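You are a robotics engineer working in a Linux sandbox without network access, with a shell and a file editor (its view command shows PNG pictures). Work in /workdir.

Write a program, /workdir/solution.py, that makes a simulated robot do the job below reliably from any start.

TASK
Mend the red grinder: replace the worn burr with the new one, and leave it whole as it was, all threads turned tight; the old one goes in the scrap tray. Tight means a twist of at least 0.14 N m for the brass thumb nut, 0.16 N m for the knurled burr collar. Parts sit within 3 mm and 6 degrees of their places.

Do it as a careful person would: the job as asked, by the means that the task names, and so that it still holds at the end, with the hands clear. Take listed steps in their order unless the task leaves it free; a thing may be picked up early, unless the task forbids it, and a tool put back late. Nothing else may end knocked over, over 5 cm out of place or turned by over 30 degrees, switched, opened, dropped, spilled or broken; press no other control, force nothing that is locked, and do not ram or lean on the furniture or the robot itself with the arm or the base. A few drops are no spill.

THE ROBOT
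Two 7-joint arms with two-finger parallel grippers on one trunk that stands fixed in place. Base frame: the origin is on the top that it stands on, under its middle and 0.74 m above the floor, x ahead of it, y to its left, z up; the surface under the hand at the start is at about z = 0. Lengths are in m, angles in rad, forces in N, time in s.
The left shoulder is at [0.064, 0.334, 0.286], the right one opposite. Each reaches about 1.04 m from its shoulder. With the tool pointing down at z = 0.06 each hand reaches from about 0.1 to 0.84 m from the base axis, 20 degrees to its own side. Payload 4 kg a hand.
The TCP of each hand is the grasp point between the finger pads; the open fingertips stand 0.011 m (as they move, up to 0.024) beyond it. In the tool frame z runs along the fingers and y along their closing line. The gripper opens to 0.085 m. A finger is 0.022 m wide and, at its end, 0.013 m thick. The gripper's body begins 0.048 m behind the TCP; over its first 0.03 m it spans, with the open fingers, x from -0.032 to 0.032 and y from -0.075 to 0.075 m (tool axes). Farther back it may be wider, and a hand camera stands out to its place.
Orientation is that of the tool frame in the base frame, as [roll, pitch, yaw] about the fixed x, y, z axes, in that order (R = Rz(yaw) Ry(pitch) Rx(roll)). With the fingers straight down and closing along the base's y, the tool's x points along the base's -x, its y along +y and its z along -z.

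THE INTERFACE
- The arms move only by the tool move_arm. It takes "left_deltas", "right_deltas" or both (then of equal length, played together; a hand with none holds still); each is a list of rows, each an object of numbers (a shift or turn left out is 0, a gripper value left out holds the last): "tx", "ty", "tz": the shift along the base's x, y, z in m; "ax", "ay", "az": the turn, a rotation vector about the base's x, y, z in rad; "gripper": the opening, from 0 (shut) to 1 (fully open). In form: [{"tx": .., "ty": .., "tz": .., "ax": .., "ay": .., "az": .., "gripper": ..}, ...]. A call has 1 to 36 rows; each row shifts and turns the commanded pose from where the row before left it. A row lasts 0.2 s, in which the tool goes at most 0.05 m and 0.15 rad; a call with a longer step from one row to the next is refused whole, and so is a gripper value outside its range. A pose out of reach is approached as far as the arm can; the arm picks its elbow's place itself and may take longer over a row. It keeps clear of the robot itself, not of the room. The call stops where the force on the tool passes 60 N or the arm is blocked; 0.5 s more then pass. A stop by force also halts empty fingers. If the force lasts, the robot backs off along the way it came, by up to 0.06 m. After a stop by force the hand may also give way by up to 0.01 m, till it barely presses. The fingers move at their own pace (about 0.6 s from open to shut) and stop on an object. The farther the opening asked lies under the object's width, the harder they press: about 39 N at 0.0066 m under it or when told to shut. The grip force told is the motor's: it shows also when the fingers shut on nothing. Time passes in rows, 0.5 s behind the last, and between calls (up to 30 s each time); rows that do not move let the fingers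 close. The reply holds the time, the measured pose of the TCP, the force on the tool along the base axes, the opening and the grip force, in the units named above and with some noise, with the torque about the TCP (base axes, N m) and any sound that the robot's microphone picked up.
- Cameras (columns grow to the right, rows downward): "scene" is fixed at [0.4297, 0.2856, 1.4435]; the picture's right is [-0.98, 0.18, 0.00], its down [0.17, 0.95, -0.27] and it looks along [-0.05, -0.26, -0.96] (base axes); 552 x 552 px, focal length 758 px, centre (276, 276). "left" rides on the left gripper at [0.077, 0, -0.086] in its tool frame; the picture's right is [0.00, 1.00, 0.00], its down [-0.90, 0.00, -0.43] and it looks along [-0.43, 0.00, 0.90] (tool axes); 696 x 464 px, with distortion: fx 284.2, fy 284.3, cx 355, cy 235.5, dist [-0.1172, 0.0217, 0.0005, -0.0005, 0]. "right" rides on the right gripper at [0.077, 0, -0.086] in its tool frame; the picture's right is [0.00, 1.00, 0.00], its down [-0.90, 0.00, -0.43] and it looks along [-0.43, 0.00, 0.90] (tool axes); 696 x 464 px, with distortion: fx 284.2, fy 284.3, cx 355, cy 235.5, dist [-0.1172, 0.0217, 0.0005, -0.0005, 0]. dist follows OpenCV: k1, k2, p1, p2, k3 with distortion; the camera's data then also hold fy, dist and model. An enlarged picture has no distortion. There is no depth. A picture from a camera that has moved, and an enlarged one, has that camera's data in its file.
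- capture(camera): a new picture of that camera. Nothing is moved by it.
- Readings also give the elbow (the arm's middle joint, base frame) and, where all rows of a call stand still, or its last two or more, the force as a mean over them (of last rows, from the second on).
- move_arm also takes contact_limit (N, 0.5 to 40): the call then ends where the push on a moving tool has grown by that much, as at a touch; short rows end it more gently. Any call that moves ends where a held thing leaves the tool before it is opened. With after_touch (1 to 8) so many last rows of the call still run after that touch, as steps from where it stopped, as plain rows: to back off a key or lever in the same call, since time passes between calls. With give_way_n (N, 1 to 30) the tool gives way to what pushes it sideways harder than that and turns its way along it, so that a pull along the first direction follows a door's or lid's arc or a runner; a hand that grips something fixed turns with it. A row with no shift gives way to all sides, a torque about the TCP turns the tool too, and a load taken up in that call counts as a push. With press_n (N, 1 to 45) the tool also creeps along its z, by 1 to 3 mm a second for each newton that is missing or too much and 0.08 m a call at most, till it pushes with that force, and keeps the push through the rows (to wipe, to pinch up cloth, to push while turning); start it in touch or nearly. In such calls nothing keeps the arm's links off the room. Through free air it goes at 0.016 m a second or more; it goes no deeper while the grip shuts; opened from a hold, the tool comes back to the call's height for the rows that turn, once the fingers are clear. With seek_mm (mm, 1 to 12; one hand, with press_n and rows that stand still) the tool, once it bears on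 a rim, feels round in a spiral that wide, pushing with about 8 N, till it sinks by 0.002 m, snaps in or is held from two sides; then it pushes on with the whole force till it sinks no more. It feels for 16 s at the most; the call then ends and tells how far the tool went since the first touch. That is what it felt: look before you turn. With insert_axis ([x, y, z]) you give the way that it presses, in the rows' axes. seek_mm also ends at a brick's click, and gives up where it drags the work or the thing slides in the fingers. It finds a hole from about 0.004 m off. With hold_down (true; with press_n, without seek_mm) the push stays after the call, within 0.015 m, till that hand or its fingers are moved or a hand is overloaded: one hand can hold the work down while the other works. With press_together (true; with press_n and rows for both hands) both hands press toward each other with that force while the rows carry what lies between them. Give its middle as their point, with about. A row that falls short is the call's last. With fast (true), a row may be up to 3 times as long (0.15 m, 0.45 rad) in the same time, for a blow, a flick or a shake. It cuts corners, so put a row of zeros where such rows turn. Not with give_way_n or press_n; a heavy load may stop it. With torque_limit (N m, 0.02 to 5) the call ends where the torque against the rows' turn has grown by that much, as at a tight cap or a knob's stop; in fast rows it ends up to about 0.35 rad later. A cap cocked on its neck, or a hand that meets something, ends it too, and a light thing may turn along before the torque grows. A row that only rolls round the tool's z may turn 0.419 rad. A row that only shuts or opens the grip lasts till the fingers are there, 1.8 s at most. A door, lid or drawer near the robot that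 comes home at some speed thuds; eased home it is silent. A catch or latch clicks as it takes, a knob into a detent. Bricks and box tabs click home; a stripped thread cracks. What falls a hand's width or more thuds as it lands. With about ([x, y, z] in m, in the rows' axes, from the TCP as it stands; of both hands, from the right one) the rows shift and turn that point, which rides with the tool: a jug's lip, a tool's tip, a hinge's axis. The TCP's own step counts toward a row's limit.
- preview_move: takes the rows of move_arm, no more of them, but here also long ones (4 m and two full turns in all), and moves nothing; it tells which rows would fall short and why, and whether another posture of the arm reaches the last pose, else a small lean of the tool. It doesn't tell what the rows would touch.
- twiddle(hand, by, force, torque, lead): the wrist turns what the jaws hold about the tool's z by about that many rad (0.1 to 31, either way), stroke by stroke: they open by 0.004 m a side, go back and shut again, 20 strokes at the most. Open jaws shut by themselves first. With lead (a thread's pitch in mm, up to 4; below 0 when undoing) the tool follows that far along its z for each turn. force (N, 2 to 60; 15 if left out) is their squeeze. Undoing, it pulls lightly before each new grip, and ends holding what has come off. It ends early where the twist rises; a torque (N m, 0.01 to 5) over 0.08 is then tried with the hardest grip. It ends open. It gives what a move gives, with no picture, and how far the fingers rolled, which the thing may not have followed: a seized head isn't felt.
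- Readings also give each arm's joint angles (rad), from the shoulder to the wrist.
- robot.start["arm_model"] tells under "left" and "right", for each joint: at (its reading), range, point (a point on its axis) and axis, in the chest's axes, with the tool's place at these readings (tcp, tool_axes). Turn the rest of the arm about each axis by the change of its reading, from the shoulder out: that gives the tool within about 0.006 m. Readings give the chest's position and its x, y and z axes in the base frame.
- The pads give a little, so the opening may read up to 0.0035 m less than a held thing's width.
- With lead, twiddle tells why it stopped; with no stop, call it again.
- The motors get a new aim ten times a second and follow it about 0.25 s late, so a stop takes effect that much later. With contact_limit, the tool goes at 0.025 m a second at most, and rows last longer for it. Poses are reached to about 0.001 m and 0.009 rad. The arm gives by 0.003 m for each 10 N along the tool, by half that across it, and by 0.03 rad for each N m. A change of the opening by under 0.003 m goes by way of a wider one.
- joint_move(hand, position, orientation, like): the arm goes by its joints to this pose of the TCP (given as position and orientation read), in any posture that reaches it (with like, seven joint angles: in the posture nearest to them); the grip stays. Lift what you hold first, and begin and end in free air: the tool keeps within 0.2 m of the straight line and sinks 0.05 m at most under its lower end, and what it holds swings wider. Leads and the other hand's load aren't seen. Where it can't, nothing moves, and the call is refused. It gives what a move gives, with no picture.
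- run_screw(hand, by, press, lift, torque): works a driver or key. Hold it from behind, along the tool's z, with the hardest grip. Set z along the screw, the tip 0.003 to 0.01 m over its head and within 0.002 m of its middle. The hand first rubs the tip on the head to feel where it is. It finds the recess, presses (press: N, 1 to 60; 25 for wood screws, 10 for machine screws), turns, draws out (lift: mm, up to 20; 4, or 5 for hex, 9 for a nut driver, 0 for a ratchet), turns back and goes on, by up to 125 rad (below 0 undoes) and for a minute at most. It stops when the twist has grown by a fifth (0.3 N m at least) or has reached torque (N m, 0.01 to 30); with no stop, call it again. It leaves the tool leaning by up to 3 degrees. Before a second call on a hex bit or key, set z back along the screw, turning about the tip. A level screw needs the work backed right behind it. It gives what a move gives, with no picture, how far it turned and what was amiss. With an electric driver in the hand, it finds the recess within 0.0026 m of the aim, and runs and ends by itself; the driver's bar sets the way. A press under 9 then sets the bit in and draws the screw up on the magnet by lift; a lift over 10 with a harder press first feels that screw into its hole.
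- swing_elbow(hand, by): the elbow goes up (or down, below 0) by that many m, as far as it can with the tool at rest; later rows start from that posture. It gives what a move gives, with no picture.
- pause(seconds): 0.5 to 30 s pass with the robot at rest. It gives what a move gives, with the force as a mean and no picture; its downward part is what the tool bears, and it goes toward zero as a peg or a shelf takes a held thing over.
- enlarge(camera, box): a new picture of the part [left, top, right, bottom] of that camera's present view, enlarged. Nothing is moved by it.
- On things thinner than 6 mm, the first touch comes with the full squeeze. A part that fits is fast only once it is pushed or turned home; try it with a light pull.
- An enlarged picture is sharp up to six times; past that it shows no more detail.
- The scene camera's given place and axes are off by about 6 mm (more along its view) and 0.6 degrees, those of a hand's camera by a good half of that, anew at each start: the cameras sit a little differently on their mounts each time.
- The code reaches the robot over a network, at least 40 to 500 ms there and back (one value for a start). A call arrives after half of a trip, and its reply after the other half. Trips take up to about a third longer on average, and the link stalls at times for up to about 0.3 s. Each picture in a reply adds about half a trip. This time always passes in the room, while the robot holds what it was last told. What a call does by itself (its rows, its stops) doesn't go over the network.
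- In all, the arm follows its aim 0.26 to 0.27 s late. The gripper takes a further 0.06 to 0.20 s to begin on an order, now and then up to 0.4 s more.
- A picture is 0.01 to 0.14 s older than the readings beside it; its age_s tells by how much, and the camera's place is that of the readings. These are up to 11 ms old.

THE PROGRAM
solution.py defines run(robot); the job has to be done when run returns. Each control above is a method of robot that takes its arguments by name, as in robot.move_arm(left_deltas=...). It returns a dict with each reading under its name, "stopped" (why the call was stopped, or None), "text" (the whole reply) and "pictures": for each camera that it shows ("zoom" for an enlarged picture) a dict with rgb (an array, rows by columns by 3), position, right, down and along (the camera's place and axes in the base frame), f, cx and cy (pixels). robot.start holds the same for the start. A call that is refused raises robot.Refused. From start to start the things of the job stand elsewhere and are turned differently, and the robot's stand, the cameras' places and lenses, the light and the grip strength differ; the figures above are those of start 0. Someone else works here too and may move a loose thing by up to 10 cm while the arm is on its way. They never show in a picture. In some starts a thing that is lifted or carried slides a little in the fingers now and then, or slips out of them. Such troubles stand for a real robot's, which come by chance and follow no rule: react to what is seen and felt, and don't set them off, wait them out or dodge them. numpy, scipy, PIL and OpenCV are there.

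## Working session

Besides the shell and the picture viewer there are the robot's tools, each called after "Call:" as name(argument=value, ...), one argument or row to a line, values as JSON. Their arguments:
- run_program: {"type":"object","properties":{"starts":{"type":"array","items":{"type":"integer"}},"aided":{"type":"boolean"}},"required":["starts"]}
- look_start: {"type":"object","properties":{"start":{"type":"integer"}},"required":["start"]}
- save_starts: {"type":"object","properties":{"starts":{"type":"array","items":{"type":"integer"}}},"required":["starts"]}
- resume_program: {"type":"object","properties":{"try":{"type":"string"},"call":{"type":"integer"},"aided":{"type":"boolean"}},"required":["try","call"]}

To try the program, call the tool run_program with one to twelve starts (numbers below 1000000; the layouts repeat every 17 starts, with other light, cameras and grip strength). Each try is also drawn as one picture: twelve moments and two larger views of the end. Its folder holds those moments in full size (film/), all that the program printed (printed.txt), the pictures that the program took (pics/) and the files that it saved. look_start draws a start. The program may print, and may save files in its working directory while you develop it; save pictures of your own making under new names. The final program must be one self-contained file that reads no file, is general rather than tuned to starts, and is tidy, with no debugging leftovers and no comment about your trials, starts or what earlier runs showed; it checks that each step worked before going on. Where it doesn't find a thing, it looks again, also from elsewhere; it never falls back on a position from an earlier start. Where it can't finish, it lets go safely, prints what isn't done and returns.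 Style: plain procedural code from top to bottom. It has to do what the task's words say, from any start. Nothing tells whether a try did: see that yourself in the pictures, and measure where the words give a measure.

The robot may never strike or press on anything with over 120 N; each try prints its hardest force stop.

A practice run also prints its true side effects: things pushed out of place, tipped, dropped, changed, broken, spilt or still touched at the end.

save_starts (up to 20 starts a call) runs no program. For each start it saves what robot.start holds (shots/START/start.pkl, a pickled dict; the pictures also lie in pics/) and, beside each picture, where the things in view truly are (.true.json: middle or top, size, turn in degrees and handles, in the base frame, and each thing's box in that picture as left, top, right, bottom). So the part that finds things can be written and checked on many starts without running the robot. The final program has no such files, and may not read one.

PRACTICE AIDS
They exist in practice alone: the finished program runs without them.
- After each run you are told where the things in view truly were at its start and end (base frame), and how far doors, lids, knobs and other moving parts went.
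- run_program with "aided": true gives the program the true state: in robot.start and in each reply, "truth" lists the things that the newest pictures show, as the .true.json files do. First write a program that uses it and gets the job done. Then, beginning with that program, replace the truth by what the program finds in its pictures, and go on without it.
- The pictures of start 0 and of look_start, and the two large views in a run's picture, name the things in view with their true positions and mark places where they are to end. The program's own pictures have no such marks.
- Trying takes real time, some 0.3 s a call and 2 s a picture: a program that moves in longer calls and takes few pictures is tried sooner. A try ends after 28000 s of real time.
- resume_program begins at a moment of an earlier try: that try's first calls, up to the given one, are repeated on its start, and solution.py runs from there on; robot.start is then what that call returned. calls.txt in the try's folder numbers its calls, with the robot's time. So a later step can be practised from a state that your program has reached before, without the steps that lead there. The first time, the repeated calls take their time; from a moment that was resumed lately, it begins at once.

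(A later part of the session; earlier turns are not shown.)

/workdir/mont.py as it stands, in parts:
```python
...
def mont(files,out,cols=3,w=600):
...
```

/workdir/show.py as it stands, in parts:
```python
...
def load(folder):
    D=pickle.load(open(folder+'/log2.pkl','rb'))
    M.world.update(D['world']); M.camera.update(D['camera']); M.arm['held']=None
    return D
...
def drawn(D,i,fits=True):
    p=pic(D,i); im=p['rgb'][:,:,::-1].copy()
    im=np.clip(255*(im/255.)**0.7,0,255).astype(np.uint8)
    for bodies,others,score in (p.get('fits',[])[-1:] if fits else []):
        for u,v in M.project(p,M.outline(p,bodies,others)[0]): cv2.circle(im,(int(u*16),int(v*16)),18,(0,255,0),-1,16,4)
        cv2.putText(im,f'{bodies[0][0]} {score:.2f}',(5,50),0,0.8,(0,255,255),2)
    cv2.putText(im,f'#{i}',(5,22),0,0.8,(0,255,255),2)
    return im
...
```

```bash
cd /workdir && sed -n 960,1500p main.py; cat build.sh; cat dev.py
```

```text
    return world['bodies'][name]


def survey():
    """Find the grinder, the tray and the new burr, calibrate the camera and map the table."""
    for _ in range(3):
        find_grinder()
        if calibrate():
            break
    else:
        raise Stuck('the camera could not be calibrated on the grinder')
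    go(LEFT_LOOKOUT)
    world['lookouts'].append((LEFT_LOOKOUT, capture()))
    pictures = [picture for _, picture in world['lookouts']]
    world['table'] = morph(np.any([bare_table(picture) for picture in pictures], axis=0), cv2.MORPH_CLOSE, 0.03)
    if not any(see_tray(picture) for picture in pictures[::-1]):
        find_tray(LEFT_LOOKOUT)
    for burr in glimpses('new burr', [LEFT_LOOKOUT, *viewpoints(HOME)]):
        world['bodies']['new burr'] = burr
        return map_table(pictures)
    raise Stuck('the new burr was not found')


# ---------------------------------------------------------------- gripping and setting down

def held_body(position, tool):
    name, foot, axis = arm['held']
    return name, position + tool @ foot, tool @ axis


def hold(body, position, tool):
    name, foot, axis = body
    arm['held'] = (name, (foot - position) @ tool, axis @ tool)
    world['bodies'].pop(name, None)


def see_held():
    """Measure how the part sits in the fingers; give its body, or None if it sits askew."""
    guess = held_body(arm['at'], arm['tool'].as_matrix())
    part = PARTS[guess[0]]
    picture = zoom(guess[1] + 0.8 * part['height'] * UP, part['radius'] + 0.015)
    (body,), score = locate([picture], [[guess]], stack(), SLIDING, 0.003, np.arange(-0.012, 0.008, 0.001))
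    if score < FOUND or tilt(body) > 0.07:
        return None
    hold(body, picture['tcp'], picture['tool'])
    return body


def wide_enough(width):
    return np.minimum(width + 0.016, FULL_OPENING)


def breadth(body, yaw):
    """How wide a body is between fingers at this yaw."""
    return np.ptp(span(body, level(yaw + np.pi / 2)))


def tips_below(width, lean):
    """How far the lowest corner of the fingers is under the TCP."""
    return fingertip(width) * np.cos(lean) + 0.011 * abs(np.sin(lean))


def grip_pose(body, yaw, lean=0.0, aside=0.0):
    """The pose that has a part's waist, or else its two ends, between the pads, with the tips off the floor."""
    name, foot, axis = body
    part, pose = PARTS[name], np.array([0, 0, 0, yaw, lean])
    closing, fingers = attitude(pose).apply([[0, 1, 0], [0, 0, 1]])
    point = foot + part['waist'][int(axis @ fingers < 0)] * axis
    if abs(axis @ closing) > 0.7:
        point = middle(body) - part['radius'] / 6 * fingers
    pose[:3] = point + (np.mean(span(body, closing)) - point @ closing) * closing - 0.01 * fingers + aside * level(yaw)
    spare = 0.002 if lean or name == 'nut' or tilt(body) > 0.07 else 0.0004
    lowest = span(body)[0] + spare + tips_below(breadth(body, yaw), lean)
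    pose[:3] -= np.clip((lowest - pose[2]) / np.cos(lean), 0, fingertip(breadth(body, yaw)) - 0.015) * fingers
    pose[2] = max(pose[2], lowest)
    return pose


def yaws_along(heading):
    """The yaws within the wrist's range at which the hand leans along a heading."""
    yaw = (heading - YAW_LOW) % (2 * np.pi) + YAW_LOW
    return [yaw] if yaw < YAW_HIGH + 0.2 else []


def righting_lean(axis, lean):
    """For a part with this axis in the tool's frame: a lean that stands it up or lays it down, or None."""
    leans = np.r_[lean, np.linspace(LEANS[0], LEANS[-1], 44)]
    tilts = np.arccos(np.clip(attitude(np.outer(leans, [0, 0, 0, 0, 1])).apply(axis)[:, 2], -1, 1))
    return leans[tilts.argmin()] if tilts.min() < 0.55 or tilts[0] - tilts.min() > 1.4 else None


def choose_grip(body):
    """The yaw, lean and offset at which to take a loose part.

    A standing part is best taken from straight above. A fallen one is best taken with the hand
    leaning toward its top: set down with the opposite lean, it makes a quarter turn. Where the
    hand has no room for that, any other grip will do to move the part into the open.
    """
    name, _, axis = body
    heading = np.arctan2(axis[1], axis[0])
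    quarters = np.arange(0, 4, 1 if abs(axis[2]) < 0.7 else 2) * np.pi / 2
    yaws = YAWS if abs(axis[2]) > 0.98 else [yaw for turn in quarters for yaw in yaws_along(heading + turn)]
    grips = np.array([(yaw, lean, aside) for yaw in yaws for lean in LEANS for aside in (0, -0.005, 0.005)])
    poses = np.array([grip_pose(body, *grip) for grip in grips])
    widths = np.array([breadth(body, yaw) for yaw in grips[:, 0]])
    if name == 'worn burr' or tilt(body) < 0.07:
        direct = grips[:, 1] == 0
    else:
        direct = [righting_lean(attitude(pose).inv().apply(axis), pose[4]) is not None for pose in poses]
    cost, gap = crowding(poses, wide_enough(widths), without=name)
    cost += 20 * np.maximum(0.003 - np.minimum(gap, crowding(poses, widths, without=name)[1]), 0)
    cost += 0.06 * ~(direct & (grips[:, 2] == 0)) + np.abs(grips - [YAW_EASY, 0, 0]) @ [0.002, 0.004, 2]
    for failed in world['failed']:
        cost += 0.2 * np.exp(-(((poses - failed) / [0.03, 0.03, 0.03, 0.5, 0.3]) ** 2).sum(1))
    for i in np.argsort(cost)[:90]:
        if reachable(poses[i]):
            return grips[i]
    raise Stuck(f'the {name} is out of reach')


def close_on(body, pose):
    """Come down round a part and shut the fingers; true if they are as far apart as it is wide."""
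    if feel(pose):
        settle(pose)
    elif arm['at'][2] > pose[2] + 0.004:
        return False
    set_opening(0)
    width = breadth(body, pose[3])
    return 0.7 * width - 0.002 < arm['reply']['right_opening'] < width + 0.004


def back_off():
    """Loosen the grip and rise."""
    if arm['reply']['right_grasp_force'] > 5:
        set_opening(wide_enough(arm['reply']['right_opening']))
    move(raised(arm['aim'], 0.06))


def pick(body):
    """Take a loose part, after a last look from close by. A grip that fails is noted."""
    grip = choose_grip(body)
    pose = grip_pose(body, *grip)
    set_opening(wide_enough(breadth(body, pose[3])))
    if travel(raised(pose, np.ptp(span(body)) + 0.02), without=body[0]):
        (body,), score = locate([zoom(middle(body), girth(body) + 0.02)], [[body]], [], RESTING, 0.008)
        pose = grip_pose(body, *grip)
        if score > FAINT + 0.05 and feel(np.r_[pose[:2], arm['aim'][2], pose[3:]]) and close_on(body, pose):
            hold(body, arm['at'], arm['tool'].as_matrix())
            if feel(raised(arm['aim'], 0.02), limit=10):
                return
            let_go()
        else:
            back_off()
    world['failed'].append(pose)


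def placing(point, yaw, lean=0.0):
    """The pose at which the held part, or else the fingers, just touch a floor at this point."""
    pose = np.array([0, 0, 0, yaw, lean])
    body = held_body(pose[:3], attitude(pose).as_matrix())
    pose[:2] = point[:2] - middle(body)[:2]
    pose[2] = point[2] + max(-span(body)[0], tips_below(arm['reply']['right_opening'], lean))
    return pose


def let_go():
    body = held_body(arm['at'], arm['tool'].as_matrix())
    arm['held'], world['bodies'][body[0]] = None, body
    back_off()


def set_down(pose):
    go(raised(pose, 0.02))
    feel(raised(pose, -0.006), step=0.002, limit=3)
    let_go()


def free_spot(leans):
    """A point of bare table off the ways to the other things, and a yaw, with room at these leans."""
    name = arm['held'][0]
    inland = cv2.distanceTransform(world['table'].astype(np.uint8), cv2.DIST_L2, 3)[::8, ::8] * CELL
    spots, inland = CELLS[::8, ::8][inland > 0.05], inland[inland > 0.05]
    things = obstacles()
    room = np.minimum((apart(spots[:, None], things) - things[:, 2]).min(1), inland - 0.02) - PARTS[name]['radius']
    strain = np.maximum(np.abs(apart(spots, arm['shoulder']) - 0.42) - 0.18, 0)
    strain += np.maximum(0.2 - np.linalg.norm(spots, axis=1), 0)
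    ends = [world['tray'][0]] + [body[1] for body in world['bodies'].values() if span(body)[0] < 0.1]
    ways = unit((np.array(ends) - grinder_axis())[:, :2])
    in_the_way = np.maximum(unit((spots - grinder_axis())[:, :2]) @ ways.T - 0.8, 0).max(1)
    merit = np.minimum(room, 0.07) - strain - 0.1 * apart(spots, grinder_axis()) - 0.1 * in_the_way
    best = np.argsort(-merit)[:60]
    choices = [(spots[i], yaw) for i in best for yaw in YAWS]
    cost = 0.002 * np.abs(np.tile(YAWS, len(best)) - YAW_EASY) - np.repeat(merit[best], len(YAWS))
    for lean in leans:
        poses = np.array([placing(spot, yaw, lean) for spot, yaw in choices])
        cost += crowding(poses, wide_enough(arm['reply']['right_opening']))[0]
    refused = []
    for i in np.argsort(cost):
        spot, yaw = choices[i]
        if all(apart(spot, other) > 0.05 or abs(yaw - turn) > 0.5 for other, turn in refused):
            if all(reachable(placing(spot, yaw, lean)) for lean in leans):
                return spot, yaw
            refused.append((spot, yaw))
    raise Stuck(f'there is no room to set the {name} down')


def park():
    """Set the held part down in the open, as near to standing as the wrist can bring it."""
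    axis, lean = arm['held'][2], arm['aim'][4]
    righting = righting_lean(axis, lean)
    lean = lean if righting is None else righting
    stands = attitude(np.r_[0, 0, 0, 0, lean]).apply(axis)[2] > 0.85
    set_down(placing(*free_spot([lean] if stands else LEANS[[0, -1]]), lean))


def scrap():
    """Set the held burr down in the tray."""
    for _ in range(4):
        centre, angle = world['tray']
        yaws = yaws_along(angle + np.pi / 2) + yaws_along(angle - np.pi / 2)
        poses = np.array([placing(centre + TRAY_FLOOR * UP, yaw) for yaw in yaws])
        cost = crowding(poses, wide_enough(2 * BURR['radius']))[0] + 0.002 * np.abs(poses[:, 3] - YAW_EASY)
        pose = poses[cost.argmin()]
        go(raised(pose, 0.16))
        if not see_tray(capture()):
            find_tray(centre)
        elif apart(world['tray'][0], centre) < 0.015:
            return set_down(pose)
    raise Stuck('the scrap tray does not stay in one place')


# ---------------------------------------------------------------- taking off and fitting

def turn_rows(name, step, count):
    """Rows that roll the hand and follow the part's thread; a step above zero undoes it."""
    return [row(step * PARTS[name]['lead'] * UP, step * UP)] * count


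def regrip(name, height, yaw):
    """Let go of a part on the axis, roll the wrist to a yaw and grip again."""
    roll = yaw - arm['aim'][3]
    count = 1 + int(abs(roll) / 0.41)
    opening = (2 * PARTS[name]['radius'] + 0.014) / FULL_OPENING
    send([row((height - arm['aim'][2]) * UP), dict(gripper=opening), *[row(turn=roll / count * UP)] * count, {}])
    settle(np.r_[grinder_axis()[:2], height])
    set_opening(0)


def comes_free():
    """Pull lightly; true if the gripped part follows and lifts off its thread."""
    for _ in range(2):
        send([row(0.00125 * UP)] * 2 + [{}] * 3)
        if arm['reply']['right_mean force'][2] < -4.5:
            return False
    return feel(raised(arm['aim'], 0.01), step=0.002, limit=8)


def unscrew(name, height):
    """Undo the part gripped at this height, stroke by stroke; true once it comes free.

    At its start a thread jams rather than lets go, and would drag the grinder round:
    hence the pull before each stroke, and the limit on the twist.
    """
    part = PARTS[name]
    turned = 0.0
    for _ in range(int(part['thread'] / 4) + 8):
        if comes_free():
            return True
        regrip(name, height + min(turned, part['thread']) * part['lead'], YAW_LOW)
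        send([row(0.0005 * UP)] + turn_rows(name, 0.41, 10), torque_limit=0.55)
        turned += arm['aim'][3] - YAW_LOW
    return False


def take_off(body):
    """Unscrew a part if it has a thread, and lift it clear of the grinder."""
    name, foot, _ = body
    part = PARTS[name]
    foot = np.r_[grinder_axis()[:2], foot[2] if foot[2] > part['seat'] + 0.0025 else part['seat']]
    body = (name, foot, UP)
    pose = grip_pose(body, YAW_LOW if part['thread'] else YAW_EASY)
    set_opening(wide_enough(2 * part['radius']))
    go(np.r_[pose[:2], arm['aim'][2], pose[3:]], without=name)
    if not close_on(body, pose) or part['thread'] and not unscrew(name, pose[2]):
        back_off()
        return
    hold(body, pose[:3], arm['tool'].as_matrix())
    if not feel(np.r_[arm['aim'][:2], pose[2] + stack_top() + 0.015 - foot[2], arm['aim'][3:]], limit=10):
        let_go()


def seat(name):
    """Lower the held part onto its place, or onto the start of its thread; true if it is there."""
    part = PARTS[name]
    yaw = YAW_HIGH if part['thread'] else YAW_EASY
    rest = part['seat'] + part['thread'] * part['lead']
    for _ in range(3):
        over_grinder(placing(stack_top() * UP, yaw)[2] + 0.02, yaw)
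        body = see_held()
        if not body:
            return False
        pose = np.r_[arm['at'] + grinder_axis() + (part['entry'] + 0.003) * UP - body[1], yaw, 0]
        if feel(pose):
            settle(pose)
        feel(raised(arm['aim'], rest - part['entry'] - 0.008), step=0.0015, limit=4)
        body = see_held()
        if body and body[1][2] > rest + 0.0018:
            send([{}] * 3, press_n=6, seek_mm=4)
            body = see_held()
        if body and abs(body[1][2] - rest) < 0.002 and on_axis(body):
            return True
        if not feel(raised(arm['aim'], stack_top() + 0.015 - rest), limit=10):
            return True
    return False


def screw_down(name):
    """Turn a part down its thread and tighten it; true if it got tight at the thread's end."""
    part = PARTS[name]
    arm['held'], world['bodies'][name] = None, (name, grinder_axis() + part['seat'] * UP, UP)
    home = grip_pose(world['bodies'][name], YAW_HIGH)[2]
    turned, twists, tight = 0.0, None, False
    while turned < part['thread'] + 8 and not tight:
        left = part['thread'] - turned
        if arm['aim'][3] < YAW_LOW + 0.1:
            regrip(name, home + max(left, 0) * part['lead'], YAW_HIGH)
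        start = arm['aim'][3]
        room = start - YAW_LOW
        if twists is None:
            step, way = (0.4, min(room, left - 1.5)) if left > 2 else (0.08, min(room, 2.8))
            count = int(np.ceil(way / step))
            if not send(turn_rows(name, -way / count, count), torque_limit=0.2):
                twists = []
        else:
            send(turn_rows(name, -0.02, 1))
            twists.append(arm['reply']['right_ft_torque'][2])
            tight = (len(twists) > 1 and twists[-1] > TIGHT and twists[-2] + twists[-1] > 2 * TIGHT_ENOUGH
                     or len(twists) > 25 and np.mean(twists[-10:]) > TIGHT_ENOUGH)
            if len(twists) > 4 and np.mean(twists[-4:]) < 0.08:
                twists = None
        turned += max(start - arm['aim'][3], 0.02)
    back_off()
    return tight and turned > part['thread'] - 4


def put_away(body):
    if body[0] == 'worn burr':
        return in_tray(middle(body)) and span(body)[0] < 0.015
    return tilt(body) < 0.07 and span(body)[0] < 0.003


def held_straight():
    """Whether the held part is upright and in the middle of the fingers."""
    _, foot, axis = arm['held']
    return axis[2] < -0.997 and abs(foot[0]) < 0.003


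def remove(name):
    """Take a part off the grinder, and see it standing on the table or, if worn, lying in the tray."""
    for _ in range(TRIES):
        try:
            body = find(name)
            if put_away(body):
                return
            take_off(body) if on_axis(body) else pick(body)
            if arm['held']:
                scrap() if name == 'worn burr' else park()
        except Slipped:
            print(f'The {name} slipped out of the fingers.')
    raise Stuck(f'the {name} could not be taken off and put away')


def fit(name):
    """Put a part on the grinder, tighten it if it has a thread, and see that it sits right."""
    part, fast = PARTS[name], False
    for _ in range(TRIES):
        try:
            body = find(name)
            seated = on_axis(body) and abs(body[1][2] - part['seat']) < 0.0028 and tilt(body) < 0.07
            if seated and (fast or not part['thread']):
                world['bodies'][name] = (name, grinder_axis() + part['seat'] * UP, UP)
                return
            fast = False
            take_off(body) if on_axis(body) else pick(body)
            if not arm['held']:
                continue
            if not (held_straight() and seat(name)):
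                park()
            elif part['thread']:
                fast = screw_down(name)
            else:
                let_go()
        except Slipped:
            print(f'The {name} slipped out of the fingers.')
    raise Stuck(f'the {name} could not be fitted')


# ---------------------------------------------------------------- the job

def begin(robot):
    """Take stock of the robot, and move the left arm out of the way."""
    start = robot.start
    lens = start['pictures']['right']
    for record in (arm, camera, world):
        record.clear()
    note(start)
    aim(arm['at'], arm['tool'])
    arm.update(robot=robot, held=None,
               shoulder=np.add(start['chest position'], start['arm_model']['right']['point'][0]))
    camera.update(lens=lens, mount=np.zeros(6), bias=np.zeros(3),
                  offset=arm['tool'].inv().apply(lens['position'] - arm['at']),
                  axes=arm['tool'].inv().as_matrix() @ given_axes(lens))
    assembled = ('grinder', 'worn burr', 'nut', 'collar', 'funnel')
    world.update(bodies={name: (name, np.r_[HOME[:2], PARTS[name]['seat']], UP) for name in assembled},
                 table=apart(CELLS, np.array([0.25, -0.1])) < 0.3, clutter=[], failed=[])
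    way = LEFT_REST - start['left_position']
    count = 1 + int(np.linalg.norm(way) / 0.045)
    note(robot.move_arm(left_deltas=[row(way / count)] * count))
    go_home()


def withdraw():
    """Set down whatever is still held, and take the open hand up and away."""
    try:
        if arm['held']:
            park()
    except (Slipped, Stuck, arm['robot'].Refused):
        if arm['held']:
            feel(raised(arm['aim'], -arm['aim'][2]), limit=3)
    arm['held'] = None
    set_opening(FULL_OPENING)
    move(raised(arm['aim'], max(HIGH + 0.05 - arm['aim'][2], 0)))


def run(robot):
    steps = [('take off the', remove, name) for name in ('funnel', 'collar', 'nut', 'worn burr')]
    steps += [('fit the', fit, name) for name in ('new burr', 'nut', 'collar', 'funnel')]
    steps += [('check the', remove, 'worn burr')]
    try:
        begin(robot)
        survey()
        while steps:
            _, action, name = steps[0]
            action(name)
            steps.pop(0)
        print('The grinder is mended, and the worn burr is in the scrap tray.')
    except (Stuck, robot.Refused) as reason:
        print(f'Stopped: {reason}. Not done:', ', '.join(f'{words} {name}' for words, _, name in steps))
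    withdraw()
#!/bin/bash
# usage: build.sh "<python dict update for _PLAN>"
cd /workdir; cat main.py dev.py > solution.py; echo "_PLAN.update($1)" >> solution.py; python3 -c "import solution"


# ======== development hooks ========
import sys, time, pickle, traceback
_LOG=[]; _T0=time.time(); _S=dict(truth={},minelbow=9,depth=0,n={})
_FULL={'funnel':'bean funnel','collar':'knurled burr collar','nut':'brass thumb nut','new burr':'new burr','worn burr':'worn burr'}
def _f(v):
    if isinstance(v,np.ndarray): v=v.astype(float)
    if isinstance(v,tuple) and len(v)==3 and isinstance(v[0],str): return f"<{v[0]} {np.round(v[1]*1000,1).tolist()} t{np.degrees(tilt(v)):.0f}>"
    if isinstance(v,np.ndarray): return str(np.round(v,3).tolist())
    if isinstance(v,(float,np.floating)): return f'{v:.3f}'
    if isinstance(v,dict): return '{}'
    if isinstance(v,(list,tuple)): return '['+','.join(_f(x) for x in v[:3])+']'
    return str(v)
def _p(*a): print(f"{_S.get('calls',0):4d} {arm['reply']['time_s'] if 'reply' in arm else 0:6.1f}",' '*_S['depth'],*a,flush=True)
def _wrap(name):
    fn=globals()[name]
    def w(*a,**k):
        _p('>',name,*map(_f,a)); _S['depth']+=1
        try: r=fn(*a,**k)
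        finally: _S['depth']-=1
        if r is not None: _p('<',name,_f(r))
        return r
    globals()[name]=w
for _n in 'remove fit find search examine examine_top changed_places choose_grip take_off unscrew seat screw_down pick park scrap free_spot go_home find_grinder find_tray calibrate withdraw'.split(): _wrap(_n)
_locate=locate
def locate(pictures,guesses,others,slack,reach,heights=(0,)):
    t=time.process_time(); bodies,score=_locate(pictures,guesses,others,slack,reach,heights)
    b=bodies[0]; s=''; tr=_S['truth'].get(_FULL.get(b[0]))
    if tr: s=f"err {np.round(1000*(middle(b)-tr['centre']),1).tolist()} t{tr['tilt']}"
    for p in pictures: _LOG[p['idx']].setdefault('fits',[]).append((bodies,others,score))
    _p(f"  {sys._getframe(1).f_code.co_name} #{len(_LOG)-1} {score:.2f}",_f(b),s,f'{time.process_time()-t:.1f}s')
    return bodies,score
_develop=develop
def develop(picture):
    p=_develop(picture); p['idx']=len(_LOG); _LOG.append({k:v for k,v in p.items() if k not in('gx','gy','ways')}); _LOG[-1].update(rgb=cv2.imencode('.png',p['rgb'])[1],truth=dict(_S['truth']),call=_S['calls'],tag=_S.get('tag'),bodies=dict(world['bodies'])); return p
_right_colour=right_colour
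def right_colour(picture,body):
    r=_right_colour(picture,body)
    if not r: _p('  colour wrong',body[0])
    return r
class _Robot:
    def __init__(s,r): s.r=r; s.start=r.start; s.Refused=r.Refused
    def __getattr__(s,n):
        def call(**k):
            _S['calls']=_S.get('calls',0)+1
            if n=='move_arm' and 'right_deltas' in k: k=_sabotage(s.r,k)
            r=getattr(s.r,n)(**k)
            for t in r.get('truth',[]): _S['truth'][t['name']]=t
            if 'right_elbow' in r: _S['minelbow']=min(_S['minelbow'],r['right_elbow'][2])
            if n=='preview_move':
                if 'short' in r['text']: _p('  preview',r['text'][28:110])
            elif n=='swing_elbow': _p('  swing e',r['right_elbow'],r['right_position'],r['stopped'])
            elif n in('move_arm','joint_move'):
                extra=[l[:140] for l in r['text'].split('\n') if not l.startswith(('left_','right_','chest','time_s')) and 'joints allow' not in l and 'head pan' not in l and l.strip()]
                who=sys._getframe(1)
                while who.f_code.co_name in('send','move','<genexpr>','feel'): who=who.f_back
                who=who.f_code.co_name
                if extra or r['right_elbow'][2]<0.45 or who in('screw_down','comes_free','close_on','seat','unscrew'): _p(' ',who,r['right_position'],'F',r.get('right_mean force',r['right_force']),'M',r['right_ft_torque'][2],'o',r['right_opening'],'j7',r['right_joint angles'][6],'e',r['right_elbow'][2],*extra)
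            return r
        return call
_PLAN=dict(p=0.0,most=3,nudge=0.0)
def _sabotage(r,k):
    if 'rng' not in _S: _S['rng']=np.random.default_rng(int(r.start['pictures']['scene']['rgb'].sum())+_PLAN.get('seed',0)); _S['drops']=[]
    f=sys._getframe(2); names=[]
    while f: names.append(f.f_code.co_name); f=f.f_back
    rows=k['right_deltas']; rng=_S['rng']
    if arm['held'] and 'travel' in names and 'feel' not in names and len(rows)>3 and len(_S['drops'])<_PLAN['most'] and (abs(arm['aim'][4])<0.1):
        name=arm['held'][0]
        if _S['drops'].count(name)<_PLAN.get('each',1) and rng.random()<_PLAN['p']*_PLAN.get('w',{}).get(name,1):
            i=int(rng.integers(0,len(rows)-1)); _S['drops'].append(name)
            a=r.move_arm(right_deltas=rows[:i]+[dict(rows[i],gripper=1.0),rows[i+1]]); _S['calls']+=1
            print('DROP',name,'at',a['right_position'],'call',_S['calls'])
            r.move_arm(right_deltas=[{},{},{}]); _S['calls']+=1
            aim(np.array(a['right_position']),Rotation.from_euler('xyz',a['right_orientation']))
            rows.clear()
            return dict(right_deltas=[dict(gripper=0.0),{}])
    return k
_run=run
def run(robot):
    out=sys.stdout; sys.stdout=open('out.txt','w')
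    try: _run(_Robot(robot))
    except Exception: traceback.print_exc(file=sys.stdout)
    _p('END minelbow',_S['minelbow'],'wall',int(time.time()-_T0),'mount',_f(camera['mount']*1000),'bias',_f(camera['bias']*1000),_f(camera['offset']*1000),'heading',np.degrees(world.get('heading',0)))
    pickle.dump(dict(log=_LOG,world=dict(world,lookouts=[(a,b['idx']) for a,b in world.get('lookouts',[])]),camera=camera),open('log2.pkl','wb')); sys.stdout.close(); sys.stdout=out
    L=open('out.txt').read().split('\n'); print('\n'.join([l for l in L if l.startswith(('The ','Stopped','Traceback','DROP'))]+[x[:200] for x in L[-3:-1]]))
```

```bash
cd /workdir && cat lg.sh; ls runs | tail -14; grep -n "DROP\|slipped\|Stopped" runs/019_start17/out.txt runs/019_start18/out.txt runs/019_start19/out.txt runs/019_start20/out.txt | cut -c1-170
```

```text
#!/bin/bash
# lg.sh folder fromcall tocall
awk -v a=$2 -v b=$3 '{ if ($1+0>=a && $1+0<=b) p=1; else if ($1 ~ /^[0-9]+$/) p=0; if (p) print }' $1/out.txt | grep -vE "comes_free|screw_down \[|unscrew \[| < find|> find|< search|< examine|> choose_grip|> free_spot|> examine |  preview" | sed -E 's/ +/ /g; s/the commanded pose.*//; s/hardest press.*//; s/stops so far.*//; s/stopped in row ([0-9]+) \(right hand\): the force on the tool changed by as much as was asked;/TOUCH\1/; s/^ ([0-9]+) [0-9.]+ /\1 /; s/ M [-0-9.]+//; s/ j7 [-0-9.]+//; s/ [0-9.]+s$//' | cut -c1-${4:-150}
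018_start27
018_start28
019_start17
019_start18
019_start19
019_start20
019_start21
019_start22
019_start23
019_start24
019_start25
019_start26
019_start27
019_start28
runs/019_start17/out.txt:24:The funnel slipped out of the fingers.
runs/019_start17/out.txt:94:DROP collar at [0.2764, -0.1558, 0.1308] call 150
runs/019_start17/out.txt:95:The collar slipped out of the fingers.
runs/019_start17/out.txt:194:DROP nut at [0.6187, -0.233, 0.1021] call 292
runs/019_start17/out.txt:195:The nut slipped out of the fingers.
runs/019_start17/out.txt:211:The nut slipped out of the fingers.
runs/019_start17/out.txt:274:Stopped: the grinder does not show clearly. Not done: fit the collar, fit the funnel, check the worn burr
runs/019_start18/out.txt:50:The collar slipped out of the fingers.
runs/019_start18/out.txt:122:DROP worn burr at [0.1911, 0.1352, 0.152] call 183
runs/019_start18/out.txt:123:The worn burr slipped out of the fingers.
runs/019_start18/out.txt:217:DROP collar at [0.3776, -0.1511, 0.2102] call 319
runs/019_start18/out.txt:218:The collar slipped out of the fingers.
runs/019_start18/out.txt:297:DROP funnel at [0.4621, -0.1407, 0.2742] call 425
runs/019_start18/out.txt:298:The funnel slipped out of the fingers.
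runs/019_start18/out.txt:344:The funnel slipped out of the fingers.
runs/019_start18/out.txt:364:The funnel slipped out of the fingers.
runs/019_start19/out.txt:52:DROP collar at [0.3426, -0.2106, 0.2605] call 96
runs/019_start19/out.txt:53:The collar slipped out of the fingers.
runs/019_start19/out.txt:154:Stopped: the collar was not found. Not done: take off the collar, take off the nut, take off the worn burr, fit the new burr, fit the nut, fi
runs/019_start20/out.txt:23:DROP funnel at [0.5313, -0.4203, 0.0672] call 47
runs/019_start20/out.txt:24:The funnel slipped out of the fingers.
runs/019_start20/out.txt:122:DROP nut at [0.6294, -0.3183, 0.1011] call 222
runs/019_start20/out.txt:123:The nut slipped out of the fingers.
runs/019_start20/out.txt:186:The nut slipped out of the fingers.
runs/019_start20/out.txt:303:Stopped: there is no room to set the nut down. Not done: fit the nut, fit the collar, fit the funnel, check the worn burr
```

```bash
cd /workdir && cat show.py mont.py ed.py; tail -75 runs/019_start17/out.txt | cut -c1-200
```

```text
"""usage: show.py run_folder out cols w idx..."""
import sys,pickle,cv2,numpy as np
import main as M
from mont import mont
def load(folder):
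    D=pickle.load(open(folder+'/log2.pkl','rb'))
    M.world.update(D['world']); M.camera.update(D['camera']); M.arm['held']=None
    return D
def pic(D,i,dev=False):
    p=dict(D['log'][i]); p['rgb']=cv2.imdecode(p['rgb'],1)
    if dev:
        M.arm['reply']={'right_opening':p['opening']}
        q=M.develop(p); q.update({k:p[k] for k in('eye','axes','tcp','tool')}); return q
    return p
def drawn(D,i,fits=True):
    p=pic(D,i); im=p['rgb'][:,:,::-1].copy()
    im=np.clip(255*(im/255.)**0.7,0,255).astype(np.uint8)
    for bodies,others,score in (p.get('fits',[])[-1:] if fits else []):
        for u,v in M.project(p,M.outline(p,bodies,others)[0]): cv2.circle(im,(int(u*16),int(v*16)),18,(0,255,0),-1,16,4)
        cv2.putText(im,f'{bodies[0][0]} {score:.2f}',(5,50),0,0.8,(0,255,255),2)
    cv2.putText(im,f'#{i}',(5,22),0,0.8,(0,255,255),2)
    return im
if __name__=='__main__':
    D=load(sys.argv[1]); mont([drawn(D,int(i)) for i in sys.argv[5:]],sys.argv[2],int(sys.argv[3]),int(sys.argv[4]))
import sys,cv2,numpy as np,os
def mont(files,out,cols=3,w=600):
    ims=[]
    for f in files:
        im=cv2.imread(f) if isinstance(f,str) else f
        s=w/im.shape[1]; im=cv2.resize(im,None,fx=s,fy=s,interpolation=cv2.INTER_AREA if s<1 else cv2.INTER_CUBIC)
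        im=im[:,:w]
        if isinstance(f,str): cv2.putText(im,os.path.basename(f)[:-4],(5,18),0,0.6,(0,255,255),2)
        ims.append(im)
    rows=[]
    for i in range(0,len(ims),cols):
        r=ims[i:i+cols]; h=max(x.shape[0] for x in r)
        row=np.zeros((h,w*cols,3),np.uint8)
        for j,x in enumerate(r): row[:x.shape[0],j*w:j*w+x.shape[1]]=x
        rows.append(row)
    cv2.imwrite(out,np.vstack(rows))
if __name__=='__main__':
    mont(sys.argv[4:],sys.argv[1],int(sys.argv[2]),int(sys.argv[3]))
import re
class Ed:
    def __init__(s,f='main.py'): s.f=f; s.s=open(f).read()
    def rep(s,a,b,n=1):
        assert s.s.count(a)>=1,a
        assert n==0 or s.s.count(a)==n,(a,s.s.count(a))
        s.s=s.s.replace(a,b)
    def fn(s,name,new):
        m=re.search(r'^def '+name+r'\(.*?(?=^def |^# ---|\Z)',s.s,re.S|re.M); assert m,name
        s.s=s.s[:m.start()]+(new.strip('\n')+'\n\n\n' if new else '')+s.s[m.end():]
    def save(s): open(s.f,'w').write(s.s.rstrip('\n')+'\n')
 332  668.4     < examine <nut [633.8, -246.2, 0.0] t0>
 332  668.4    < search <nut [633.8, -246.2, 0.0] t0>
 332  668.4   < find <nut [633.8, -246.2, 0.0] t0>
 332  668.4   > pick <nut [633.8, -246.2, 0.0] t0>
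 332  668.4    > choose_grip <nut [633.8, -246.2, 0.0] t0>
 333  668.4    < choose_grip [-2.4, 0.0, 0.0]
 336  673.7      pick #61 0.74 <nut [634.0, -246.2, 0.0] t1> err [-0.1, 0.8, -0.5] t0 0.1s
 338  675.4      close_on [0.6342, -0.2471, 0.0263] F [-0.2, 0.0, -0.8] M 0.01 o 0.0363 j7 0.106 e 0.492
 342  683.6   > seat nut
 344  687.9      see_axis #62 0.60 <grinder [446.4, -137.0, -0.1] t0>  0.2s
 345  687.9      see_held #63 0.87 <nut [446.4, -136.5, 205.8] t1> err [0.3, 0.4, 0.3] t0 0.1s
 346  687.9      seat [0.445, -0.1375, 0.2165] F [0.0, -0.6, -0.9] M 0.0 o 0.0204 j7 1.398 e 0.5893
 349  693.3      seat [0.4458, -0.137, 0.2088] F [0.3, 0.2, 0.3] M -0.12 o 0.02 j7 1.381 e 0.5835 stopped in row 7 (right hand): the force on the tool changed by as much as was asked; the commanded po
 350  695.6      see_held #64 0.76 <nut [446.3, -136.4, 182.2] t1> err [0.2, 1.4, -0.3] t0 0.1s
 350  695.6   < seat True
 350  695.6   > screw_down nut
 351  695.6      screw_down [0.4465, -0.1385, 0.2082] F [1.3, -3.0, -2.0] M 0.01 o 0.0191 j7 -1.148 e 0.5743
 355  707.7      screw_down [0.4466, -0.1382, 0.2069] F [-1.6, -5.9, 0.6] M -0.01 o 0.019 j7 -1.162 e 0.5707
 362  722.8      screw_down [0.4467, -0.1372, 0.2063] F [-1.7, -5.5, 1.2] M -0.01 o 0.0193 j7 -1.15 e 0.5709
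 365  732.8      screw_down [0.4465, -0.1381, 0.2053] F [-4.6, -3.9, 0.5] M 0.02 o 0.019 j7 -1.15 e 0.5708
 368  742.8      screw_down [0.4466, -0.1381, 0.2041] F [-4.0, -4.2, 0.4] M 0.03 o 0.0191 j7 -1.148 e 0.5652
 374  756.5      screw_down [0.4466, -0.1375, 0.2043] F [-3.1, -5.6, -0.5] M 0.01 o 0.0194 j7 -1.15 e 0.5634
 378  767.5      screw_down [0.4464, -0.1383, 0.2041] F [-4.1, -5.6, -0.7] M 0.0 o 0.0191 j7 -1.15 e 0.5648
 381  777.6      screw_down [0.4466, -0.1378, 0.2023] F [-4.9, -5.2, -0.4] M 0.03 o 0.019 j7 -1.141 e 0.5672
 388  792.7      screw_down [0.4467, -0.1376, 0.2027] F [-1.3, -2.8, 0.9] M 0.02 o 0.019 j7 -0.801 e 0.6497
 389  795.9      screw_down [0.4466, -0.1375, 0.2026] F [1.9, -2.5, 0.4] M 0.01 o 0.019 j7 -1.386 e 0.6285
 392  804.6      screw_down [0.447, -0.1372, 0.202] F [1.1, -0.5, -0.1] M 0.18 o 0.0191 j7 -1.141 e 0.6413
 393  813.3      screw_down [0.4469, -0.1372, 0.202] F [-0.3, 1.0, 0.0] M -0.2 o 0.0191 j7 -1.253 e 0.6474 stopped in row 3 (right hand): the torque grew by the amount asked; the commanded pose is now
 394  814.8      screw_down [0.4469, -0.1372, 0.2019] F [0.1, -0.5, 0.0] M 0.26 o 0.0191 j7 -1.26 e 0.6474
 395  815.8      screw_down [0.4469, -0.1372, 0.2019] F [0.4, -0.7, 0.4] M 0.35 o 0.0196 j7 -1.272 e 0.6468
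 397  819.5   < screw_down True
 397  819.5   > find nut
 399  821.0      see_axis #65 0.65 <grinder [446.6, -137.1, 0.2] t0>  0.3s
 400  821.0      examine_axis #66 0.80 <nut [446.7, -137.1, 176.0] t0> err [-0.4, -0.1, 0.5] t0 0.2s
 400  821.0   < find <nut [446.7, -137.1, 176.0] t0>
 400  821.0  > fit collar
 400  821.0   > find collar
 400  821.0    > examine collar [0.3, -0.154, 0.0] 0.020
 403  825.9       examine #67 0.74 <collar [300.3, -153.6, 0.0] t0> err [0.3, 0.3, 0.0] t0 3.0s
 403  825.9    < examine <collar [300.3, -153.6, 0.0] t0>
 403  825.9   < find <collar [300.3, -153.6, 0.0] t0>
 403  825.9   > pick <collar [300.3, -153.6, 0.0] t0>
 403  825.9    > choose_grip <collar [300.3, -153.6, 0.0] t0>
 404  825.9    < choose_grip [-2.1, 0.0, 0.0]
 407  833.8      pick #68 0.79 <collar [300.2, -153.4, 0.1] t0> err [0.2, 0.5, 0.1] t0 0.2s
 409  835.6      close_on [0.3, -0.1533, 0.0545] F [0.4, 0.2, 0.3] M 0.02 o 0.0768 j7 -0.686 e 0.6
 411  843.6   > seat collar
 414  848.6      see_axis #69 0.10 <grinder [438.0, -131.5, 0.1] t0>  0.2s
 414  848.6    > find_grinder
 418  853.4       see_axis #71 0.80 <grinder [446.8, -136.5, 0.1] t0>  0.5s
 421  859.3      see_axis #72 0.10 <grinder [439.2, -133.6, -0.0] t0>  0.3s
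 421  859.3    > find_grinder
 424  863.1       see_axis #74 0.79 <grinder [447.0, -136.4, 0.2] t0>  0.3s
 426  867.4      see_axis #75 0.14 <grinder [436.3, -137.0, -0.0] t0>  0.3s
 426  867.4    > find_grinder
 429  871.0       see_axis #77 0.80 <grinder [446.8, -136.5, 0.1] t0>  0.5s
Stopped: the grinder does not show clearly. Not done: fit the collar, fit the funnel, check the worn burr
 429  871.0  > withdraw
 429  871.0   > park
 429  871.0    > free_spot [-0.000]
 430  871.0    < free_spot [[0.23, -0.16, 0.0],-2.400]
 431  871.0      travel [0.2293, -0.1576, 0.0808] F [0.3, 0.8, -0.3] M -0.02 o 0.0586 j7 -0.843 e 0.6637 stops so far: 1, the hardest at 60 N stopped in row 18 (right hand): the force on the tool pass
 431  878.6    > go_home
 432  878.6       go_home [0.2294, -0.1588, 0.3701] F [0.2, 1.4, -2.8] M 0.0 o 0.0586 j7 -0.438 e 0.6841 stops so far: 1, the hardest at 60 N
 434  881.3       go_home [0.3805, -0.2003, 0.449] F [0.0, -0.2, -2.6] M -0.01 o 0.0586 j7 0.499 e 0.6408 stops so far: 1, the hardest at 60 N
 435  883.7      travel [0.2307, -0.1601, 0.0783] F [0.6, -0.9, 10.0] M -0.02 o 0.0586 j7 -0.934 e 0.6626 stops so far: 1, the hardest at 60 N
 436  888.1      settle [0.2303, -0.1598, 0.078] F [0.1, -4.4, 18.4] M -0.01 o 0.0586 j7 -0.944 e 0.662 stops so far: 1, the hardest at 60 N
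 437  889.4      settle [0.2276, -0.1627, 0.0753] F [-2.2, -7.7, 19.5] M -0.04 o 0.0586 j7 -0.955 e 0.6637 stops so far: 1, the hardest at 60 N
 438  890.6      settle [0.229, -0.1607, 0.0757] F [-2.7, -9.2, 21.7] M -0.05 o 0.0586 j7 -0.953 e 0.6624 stops so far: 1, the hardest at 60 N
 439  891.8      set_down [0.229, -0.1602, 0.0752] F [-0.4, 0.2, -2.0] M 0.01 o 0.0586 j7 -0.955 e 0.664 stops so far: 1, the hardest at 60 N stopped in row 2 (right hand): the force on the tool chang
 440  893.0      set_opening [0.2291, -0.1602, 0.0755] F [-0.11, 0.0, -0.93] M 0.03 o 0.0743 j7 -0.953 e 0.664 stops so far: 1, the hardest at 60 N
 441  894.5      back_off [0.2297, -0.161, 0.1359] F [0.5, -0.2, 0.2] M 0.01 o 0.0743 j7 -0.607 e 0.6863 stops so far: 1, the hardest at 60 N
 442  895.7     set_opening [0.2296, -0.1608, 0.1357] F [0.05, -0.03, 0.02] M 0.0 o 0.085 j7 -0.606 e 0.688 stops so far: 1, the hardest at 60 N
 443  897.1     withdraw [0.228, -0.1594, 0.3808] F [0.2, -0.1, -0.5] M -0.02 o 0.085 j7 -0.48 e 0.6847 stops so far: 1, the hardest at 60 N
 443  899.5  END minelbow 0.3892 wall 1243 mount [-1.976, -2.187, -7.633, -3.907, 1.737, 3.083] bias [0.759, -0.822, 0.0] [76.864, -0.209, -86.123] heading 0.0
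```

```bash
cd /workdir && python3 -c "
from show import *
D=load('runs/019_start17')
for i in range(68,len(D['log'])):
    p=D['log'][i]; t=p['truth']['knurled burr collar']
    print(i,p['call'],np.round(p['tcp'],4),t['centre'],t.get('tilt'),np.round((np.array(t['centre'])-p['tcp'])@p['tool']*1000,1), p['opening'])
print(D['log'][69]['truth']['knurled burr collar'])
mont([drawn(D,i) for i in (68,69,70,71)],'v/a.png',2,600)
"; sed -n 290,375p runs/019_start18/out.txt | cut -c1-180
```

```text
68 407 [ 0.3006 -0.1534  0.1408] [0.3, -0.154, 0.033] 0 [-8.000e-01  1.000e-01  1.078e+02] 0.0768
69 414 [ 0.4462 -0.1371  0.2661] [0.43, -0.129, 0.23] 41 [17.8 -0.6 36.3] 0.0586
70 417 [ 0.3816 -0.2     0.4505] [0.381, -0.182, 0.414] 41 [18.  -0.4 36.5] 0.0586
71 418 [ 0.3816 -0.2     0.4505] [0.381, -0.182, 0.414] 41 [18.  -0.4 36.5] 0.0586
72 421 [ 0.4478 -0.1365  0.2663] [0.432, -0.128, 0.23] 41 [17.9 -1.  36.3] 0.0586
73 423 [ 0.3801 -0.1997  0.4499] [0.38, -0.183, 0.412] 37 [16.5 -0.  38. ] 0.0586
74 424 [ 0.3802 -0.1997  0.4498] [0.38, -0.183, 0.412] 37 [16.5 -0.1 37.9] 0.0586
75 426 [ 0.4462 -0.1358  0.2664] [0.431, -0.127, 0.229] 38 [17.2 -0.4 37.5] 0.0586
76 428 [ 0.3797 -0.1997  0.45  ] [0.38, -0.182, 0.412] 38 [17.4  0.4 38.1] 0.0586
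77 429 [ 0.3798 -0.1997  0.4499] [0.38, -0.182, 0.412] 38 [17.4  0.3 38. ] 0.0586
{'name': 'knurled burr collar', 'centre': [0.43, -0.129, 0.23], 'size': [0.06, 0.06, 0.066], 'yaw': -47.0, 'tilt': 41, 'foot_top_z': [0.181, 0.279]}
 414  799.6   < find <funnel [590.4, -240.2, 0.0] t0>
 414  799.6   > pick <funnel [590.4, -240.2, 0.0] t0>
 414  799.6    > choose_grip <funnel [590.4, -240.2, 0.0] t0>
 415  799.6    < choose_grip [-2.4, 0.0, 0.0]
 418  805.1      pick #65 0.85 <funnel [590.0, -240.4, 0.0] t0> err [0.1, 0.6, 0.0] t0 0.2s
 420  806.5      close_on [0.59, -0.2405, 0.0467] F [0.5, -0.3, 0.3] M -0.01 o 0.076 j7 -0.044 e 0.511
 423  815.2   > seat funnel
DROP funnel at [0.4621, -0.1407, 0.2742] call 425
The funnel slipped out of the fingers.
 426  821.3   > find funnel
 427  821.3      set_opening [0.4624, -0.1413, 0.2747] F [0.0, 0.09, 0.04] M 0.01 o 0.0851 j7 -0.175 e 0.6411 heard: thud
 429  824.5      examine_axis #66 0.09 <funnel [464.0, -140.8, 191.1] t0> err [377.8, -106.9, 190.1] t73 0.2s
 429  824.5    > search funnel
 429  824.5     > examine_top funnel
 433  832.2        examine_top #68 0.14 <funnel [489.5, -105.0, 182.3] t85> err [385.6, -92.4, 155.5] t73 23.4s
 433  832.2     > changed_places funnel
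 443  877.3     < changed_places [[0.113, -0.048, 0.0]]
 443  877.3     > examine funnel [0.113, -0.048, 0.0] 0.045
 446  882.5        examine #73 0.63 <funnel [82.3, -7.1, 20.5] t73> err [0.1, 0.4, -0.3] t73 3.3s
 450  891.7        examine #74 0.62 <funnel [82.4, -7.1, 20.3] t73> err [0.2, 0.4, -0.5] t73 5.8s
 450  891.7     < examine <funnel [82.4, -7.1, 20.3] t73>
 450  891.7    < search <funnel [82.4, -7.1, 20.3] t73>
 450  891.7   < find <funnel [82.4, -7.1, 20.3] t73>
 450  891.7   > pick <funnel [82.4, -7.1, 20.3] t73>
 450  891.7    > choose_grip <funnel [82.4, -7.1, 20.3] t73>
 451  891.7    < choose_grip [-3.0, -0.663, 0.0]
 456  903.8      pick #75 0.73 <funnel [82.6, -7.1, 20.5] t73> err [0.3, 0.4, -0.3] t73 0.1s
 458  905.2      close_on [0.0957, -0.0338, 0.0392] F [0.6, -0.4, 0.5] M 0.0 o 0.0851 j7 0.099 e 0.5511
 462  914.6   > find funnel
 462  914.6    > examine funnel [0.086, -0.034, 0.0] 0.020
 467  919.6       examine #76 0.25 <funnel [71.2, -46.9, 0.0] t2> err [5.8, 2.5, 0.0] t0 2.0s
 467  919.6    > search funnel
 467  919.6     > changed_places funnel
 476  943.0     < changed_places [[0.093, -0.058, 0.0]]
 476  943.0     > examine funnel [0.093, -0.058, 0.0] 0.045
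 479  948.3        examine #81 0.82 <funnel [66.0, -49.7, 0.0] t0> err [-0.0, 0.3, 0.0] t0 4.1s
 479  948.3     < examine <funnel [66.0, -49.7, 0.0] t0>
 479  948.3    < search <funnel [66.0, -49.7, 0.0] t0>
 479  948.3   < find <funnel [66.0, -49.7, 0.0] t0>
 479  948.3   > pick <funnel [66.0, -49.7, 0.0] t0>
 479  948.3    > choose_grip <funnel [66.0, -49.7, 0.0] t0>
 480  948.3       preview  row 5, 6, 7, 8 (row 5: joint 4 at its end (1 is at the shoulder); short by 0.003 
 481  948.3       preview  row 5, 6, 7, 8 (row 5: joint 4 at its end (1 is at the shoulder); short by 0.003 
 482  948.3       preview  row 4 (row 4: joint 4 at its end (1 is at the shoulder); short by 0.102 m and 0.0
 483  948.3    < choose_grip [-3.6, -0.663, 0.0]
 488  959.5      pick #82 0.84 <funnel [65.8, -49.6, 0.1] t0> err [-0.3, 0.3, 0.1] t0 0.1s
 490  960.8      close_on [0.0704, -0.0517, 0.0444] F [0.8, 0.6, -0.6] M -0.04 o 0.076 j7 0.241 e 0.5221
 493  969.5   > park
 493  969.5    > free_spot [-0.663]
 494  969.5       preview  row 4, 5 (row 4: joint 6 at its end (1 is at the shoulder); short by 0.046 m and 
 495  969.5       preview  row 4, 5 (row 4: joint 3, 6 at its end (1 is at the shoulder); short by 0.13 m an
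 496  969.5       preview  row 4, 5 (row 4: joint 3, 6 at its end (1 is at the shoulder); short by 0.071 m a
 497  969.5    < free_spot [[0.29, -0.12, 0.0],-2.100]
 498  969.5      travel [0.0718, -0.0525, 0.2622] F [0.1, -0.6, -0.5] M -0.04 o 0.0 j7 -0.613 e 0.6898 heard: thud stopped in row 5 (right hand): the held thing left the tool; the 
The funnel slipped out of the fingers.
 498  973.0   > find funnel
 499  974.7    > search funnel
 499  974.7     > changed_places funnel
 512  998.6     < changed_places [[0.185, -0.095, 0.0]]
 512  998.6     > examine funnel [0.185, -0.095, 0.0] 0.045
 516 1004.7        examine #87 0.63 <funnel [150.7, -95.5, 20.8] t73> err [-0.6, 0.4, 0.0] t73 3.7s
 519 1012.6        examine #88 0.62 <funnel [150.8, -95.6, 20.7] t73> err [-0.5, 0.4, -0.1] t73 8.3s
 519 1012.6     < examine <funnel [150.8, -95.6, 20.7] t73>
 519 1012.6    < search <funnel [150.8, -95.6, 20.7] t73>
 519 1012.6   < find <funnel [150.8, -95.6, 20.7] t73>
 519 1012.6   > pick <funnel [150.8, -95.6, 20.7] t73>
 519 1012.6    > choose_grip <funnel [150.8, -95.6, 20.7] t73>
 520 1012.6    < choose_grip [-3.181, 0.0, 0.0]
 523 1025.0      pick #89 0.86 <funnel [150.9, -95.4, 20.5] t73> err [-0.4, 0.5, -0.1] t73 0.2s
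 525 1026.5      close_on [0.1871, -0.0963, 0.0417] F [-0.3, -1.0, -0.9] M 0.01 o 0.0761 j7 0.14 e 0.6149
 528 1035.6   > park
 528 1035.6    > free_spot [0.838]
 529 1035.6    < free_spot [[0.59, -0.24, 0.0],-1.200]
 530 1035.6      travel [0.2624, -0.1238, 0.1191] F [0.3, -1.1, 0.3] M 0.01 o 0.0 j7 0.218 e 0.6774 stopped in row 5 (right hand): the held thing left the tool; the commanded pose 
The funnel slipped out of the fingers.
 530 1038.8   > find funnel
 531 1040.9    > search funnel
 531 1040.9     > changed_places funnel
 543 1062.4     < changed_places [[0.248, -0.145, 0.0]]
 543 1062.4     > examine funnel [0.248, -0.145, 0.0] 0.045
 546 1067.5        examine #94 0.82 <funnel [255.2, -150.6, 0.0] t0> err [0.1, 0.4, 0.0] t0 3.9s
 546 1067.5     < examine <funnel [255.2, -150.6, 0.0] t0>
 546 1067.5    < search <funnel [255.2, -150.6, 0.0] t0>
 546 1067.5   < find <funnel [255.2, -150.6, 0.0] t0>
 546 1067.5   > pick <funnel [255.2, -150.6, 0.0] t0>
 546 1067.5    > choose_grip <funnel [255.2, -150.6, 0.0] t0>
```

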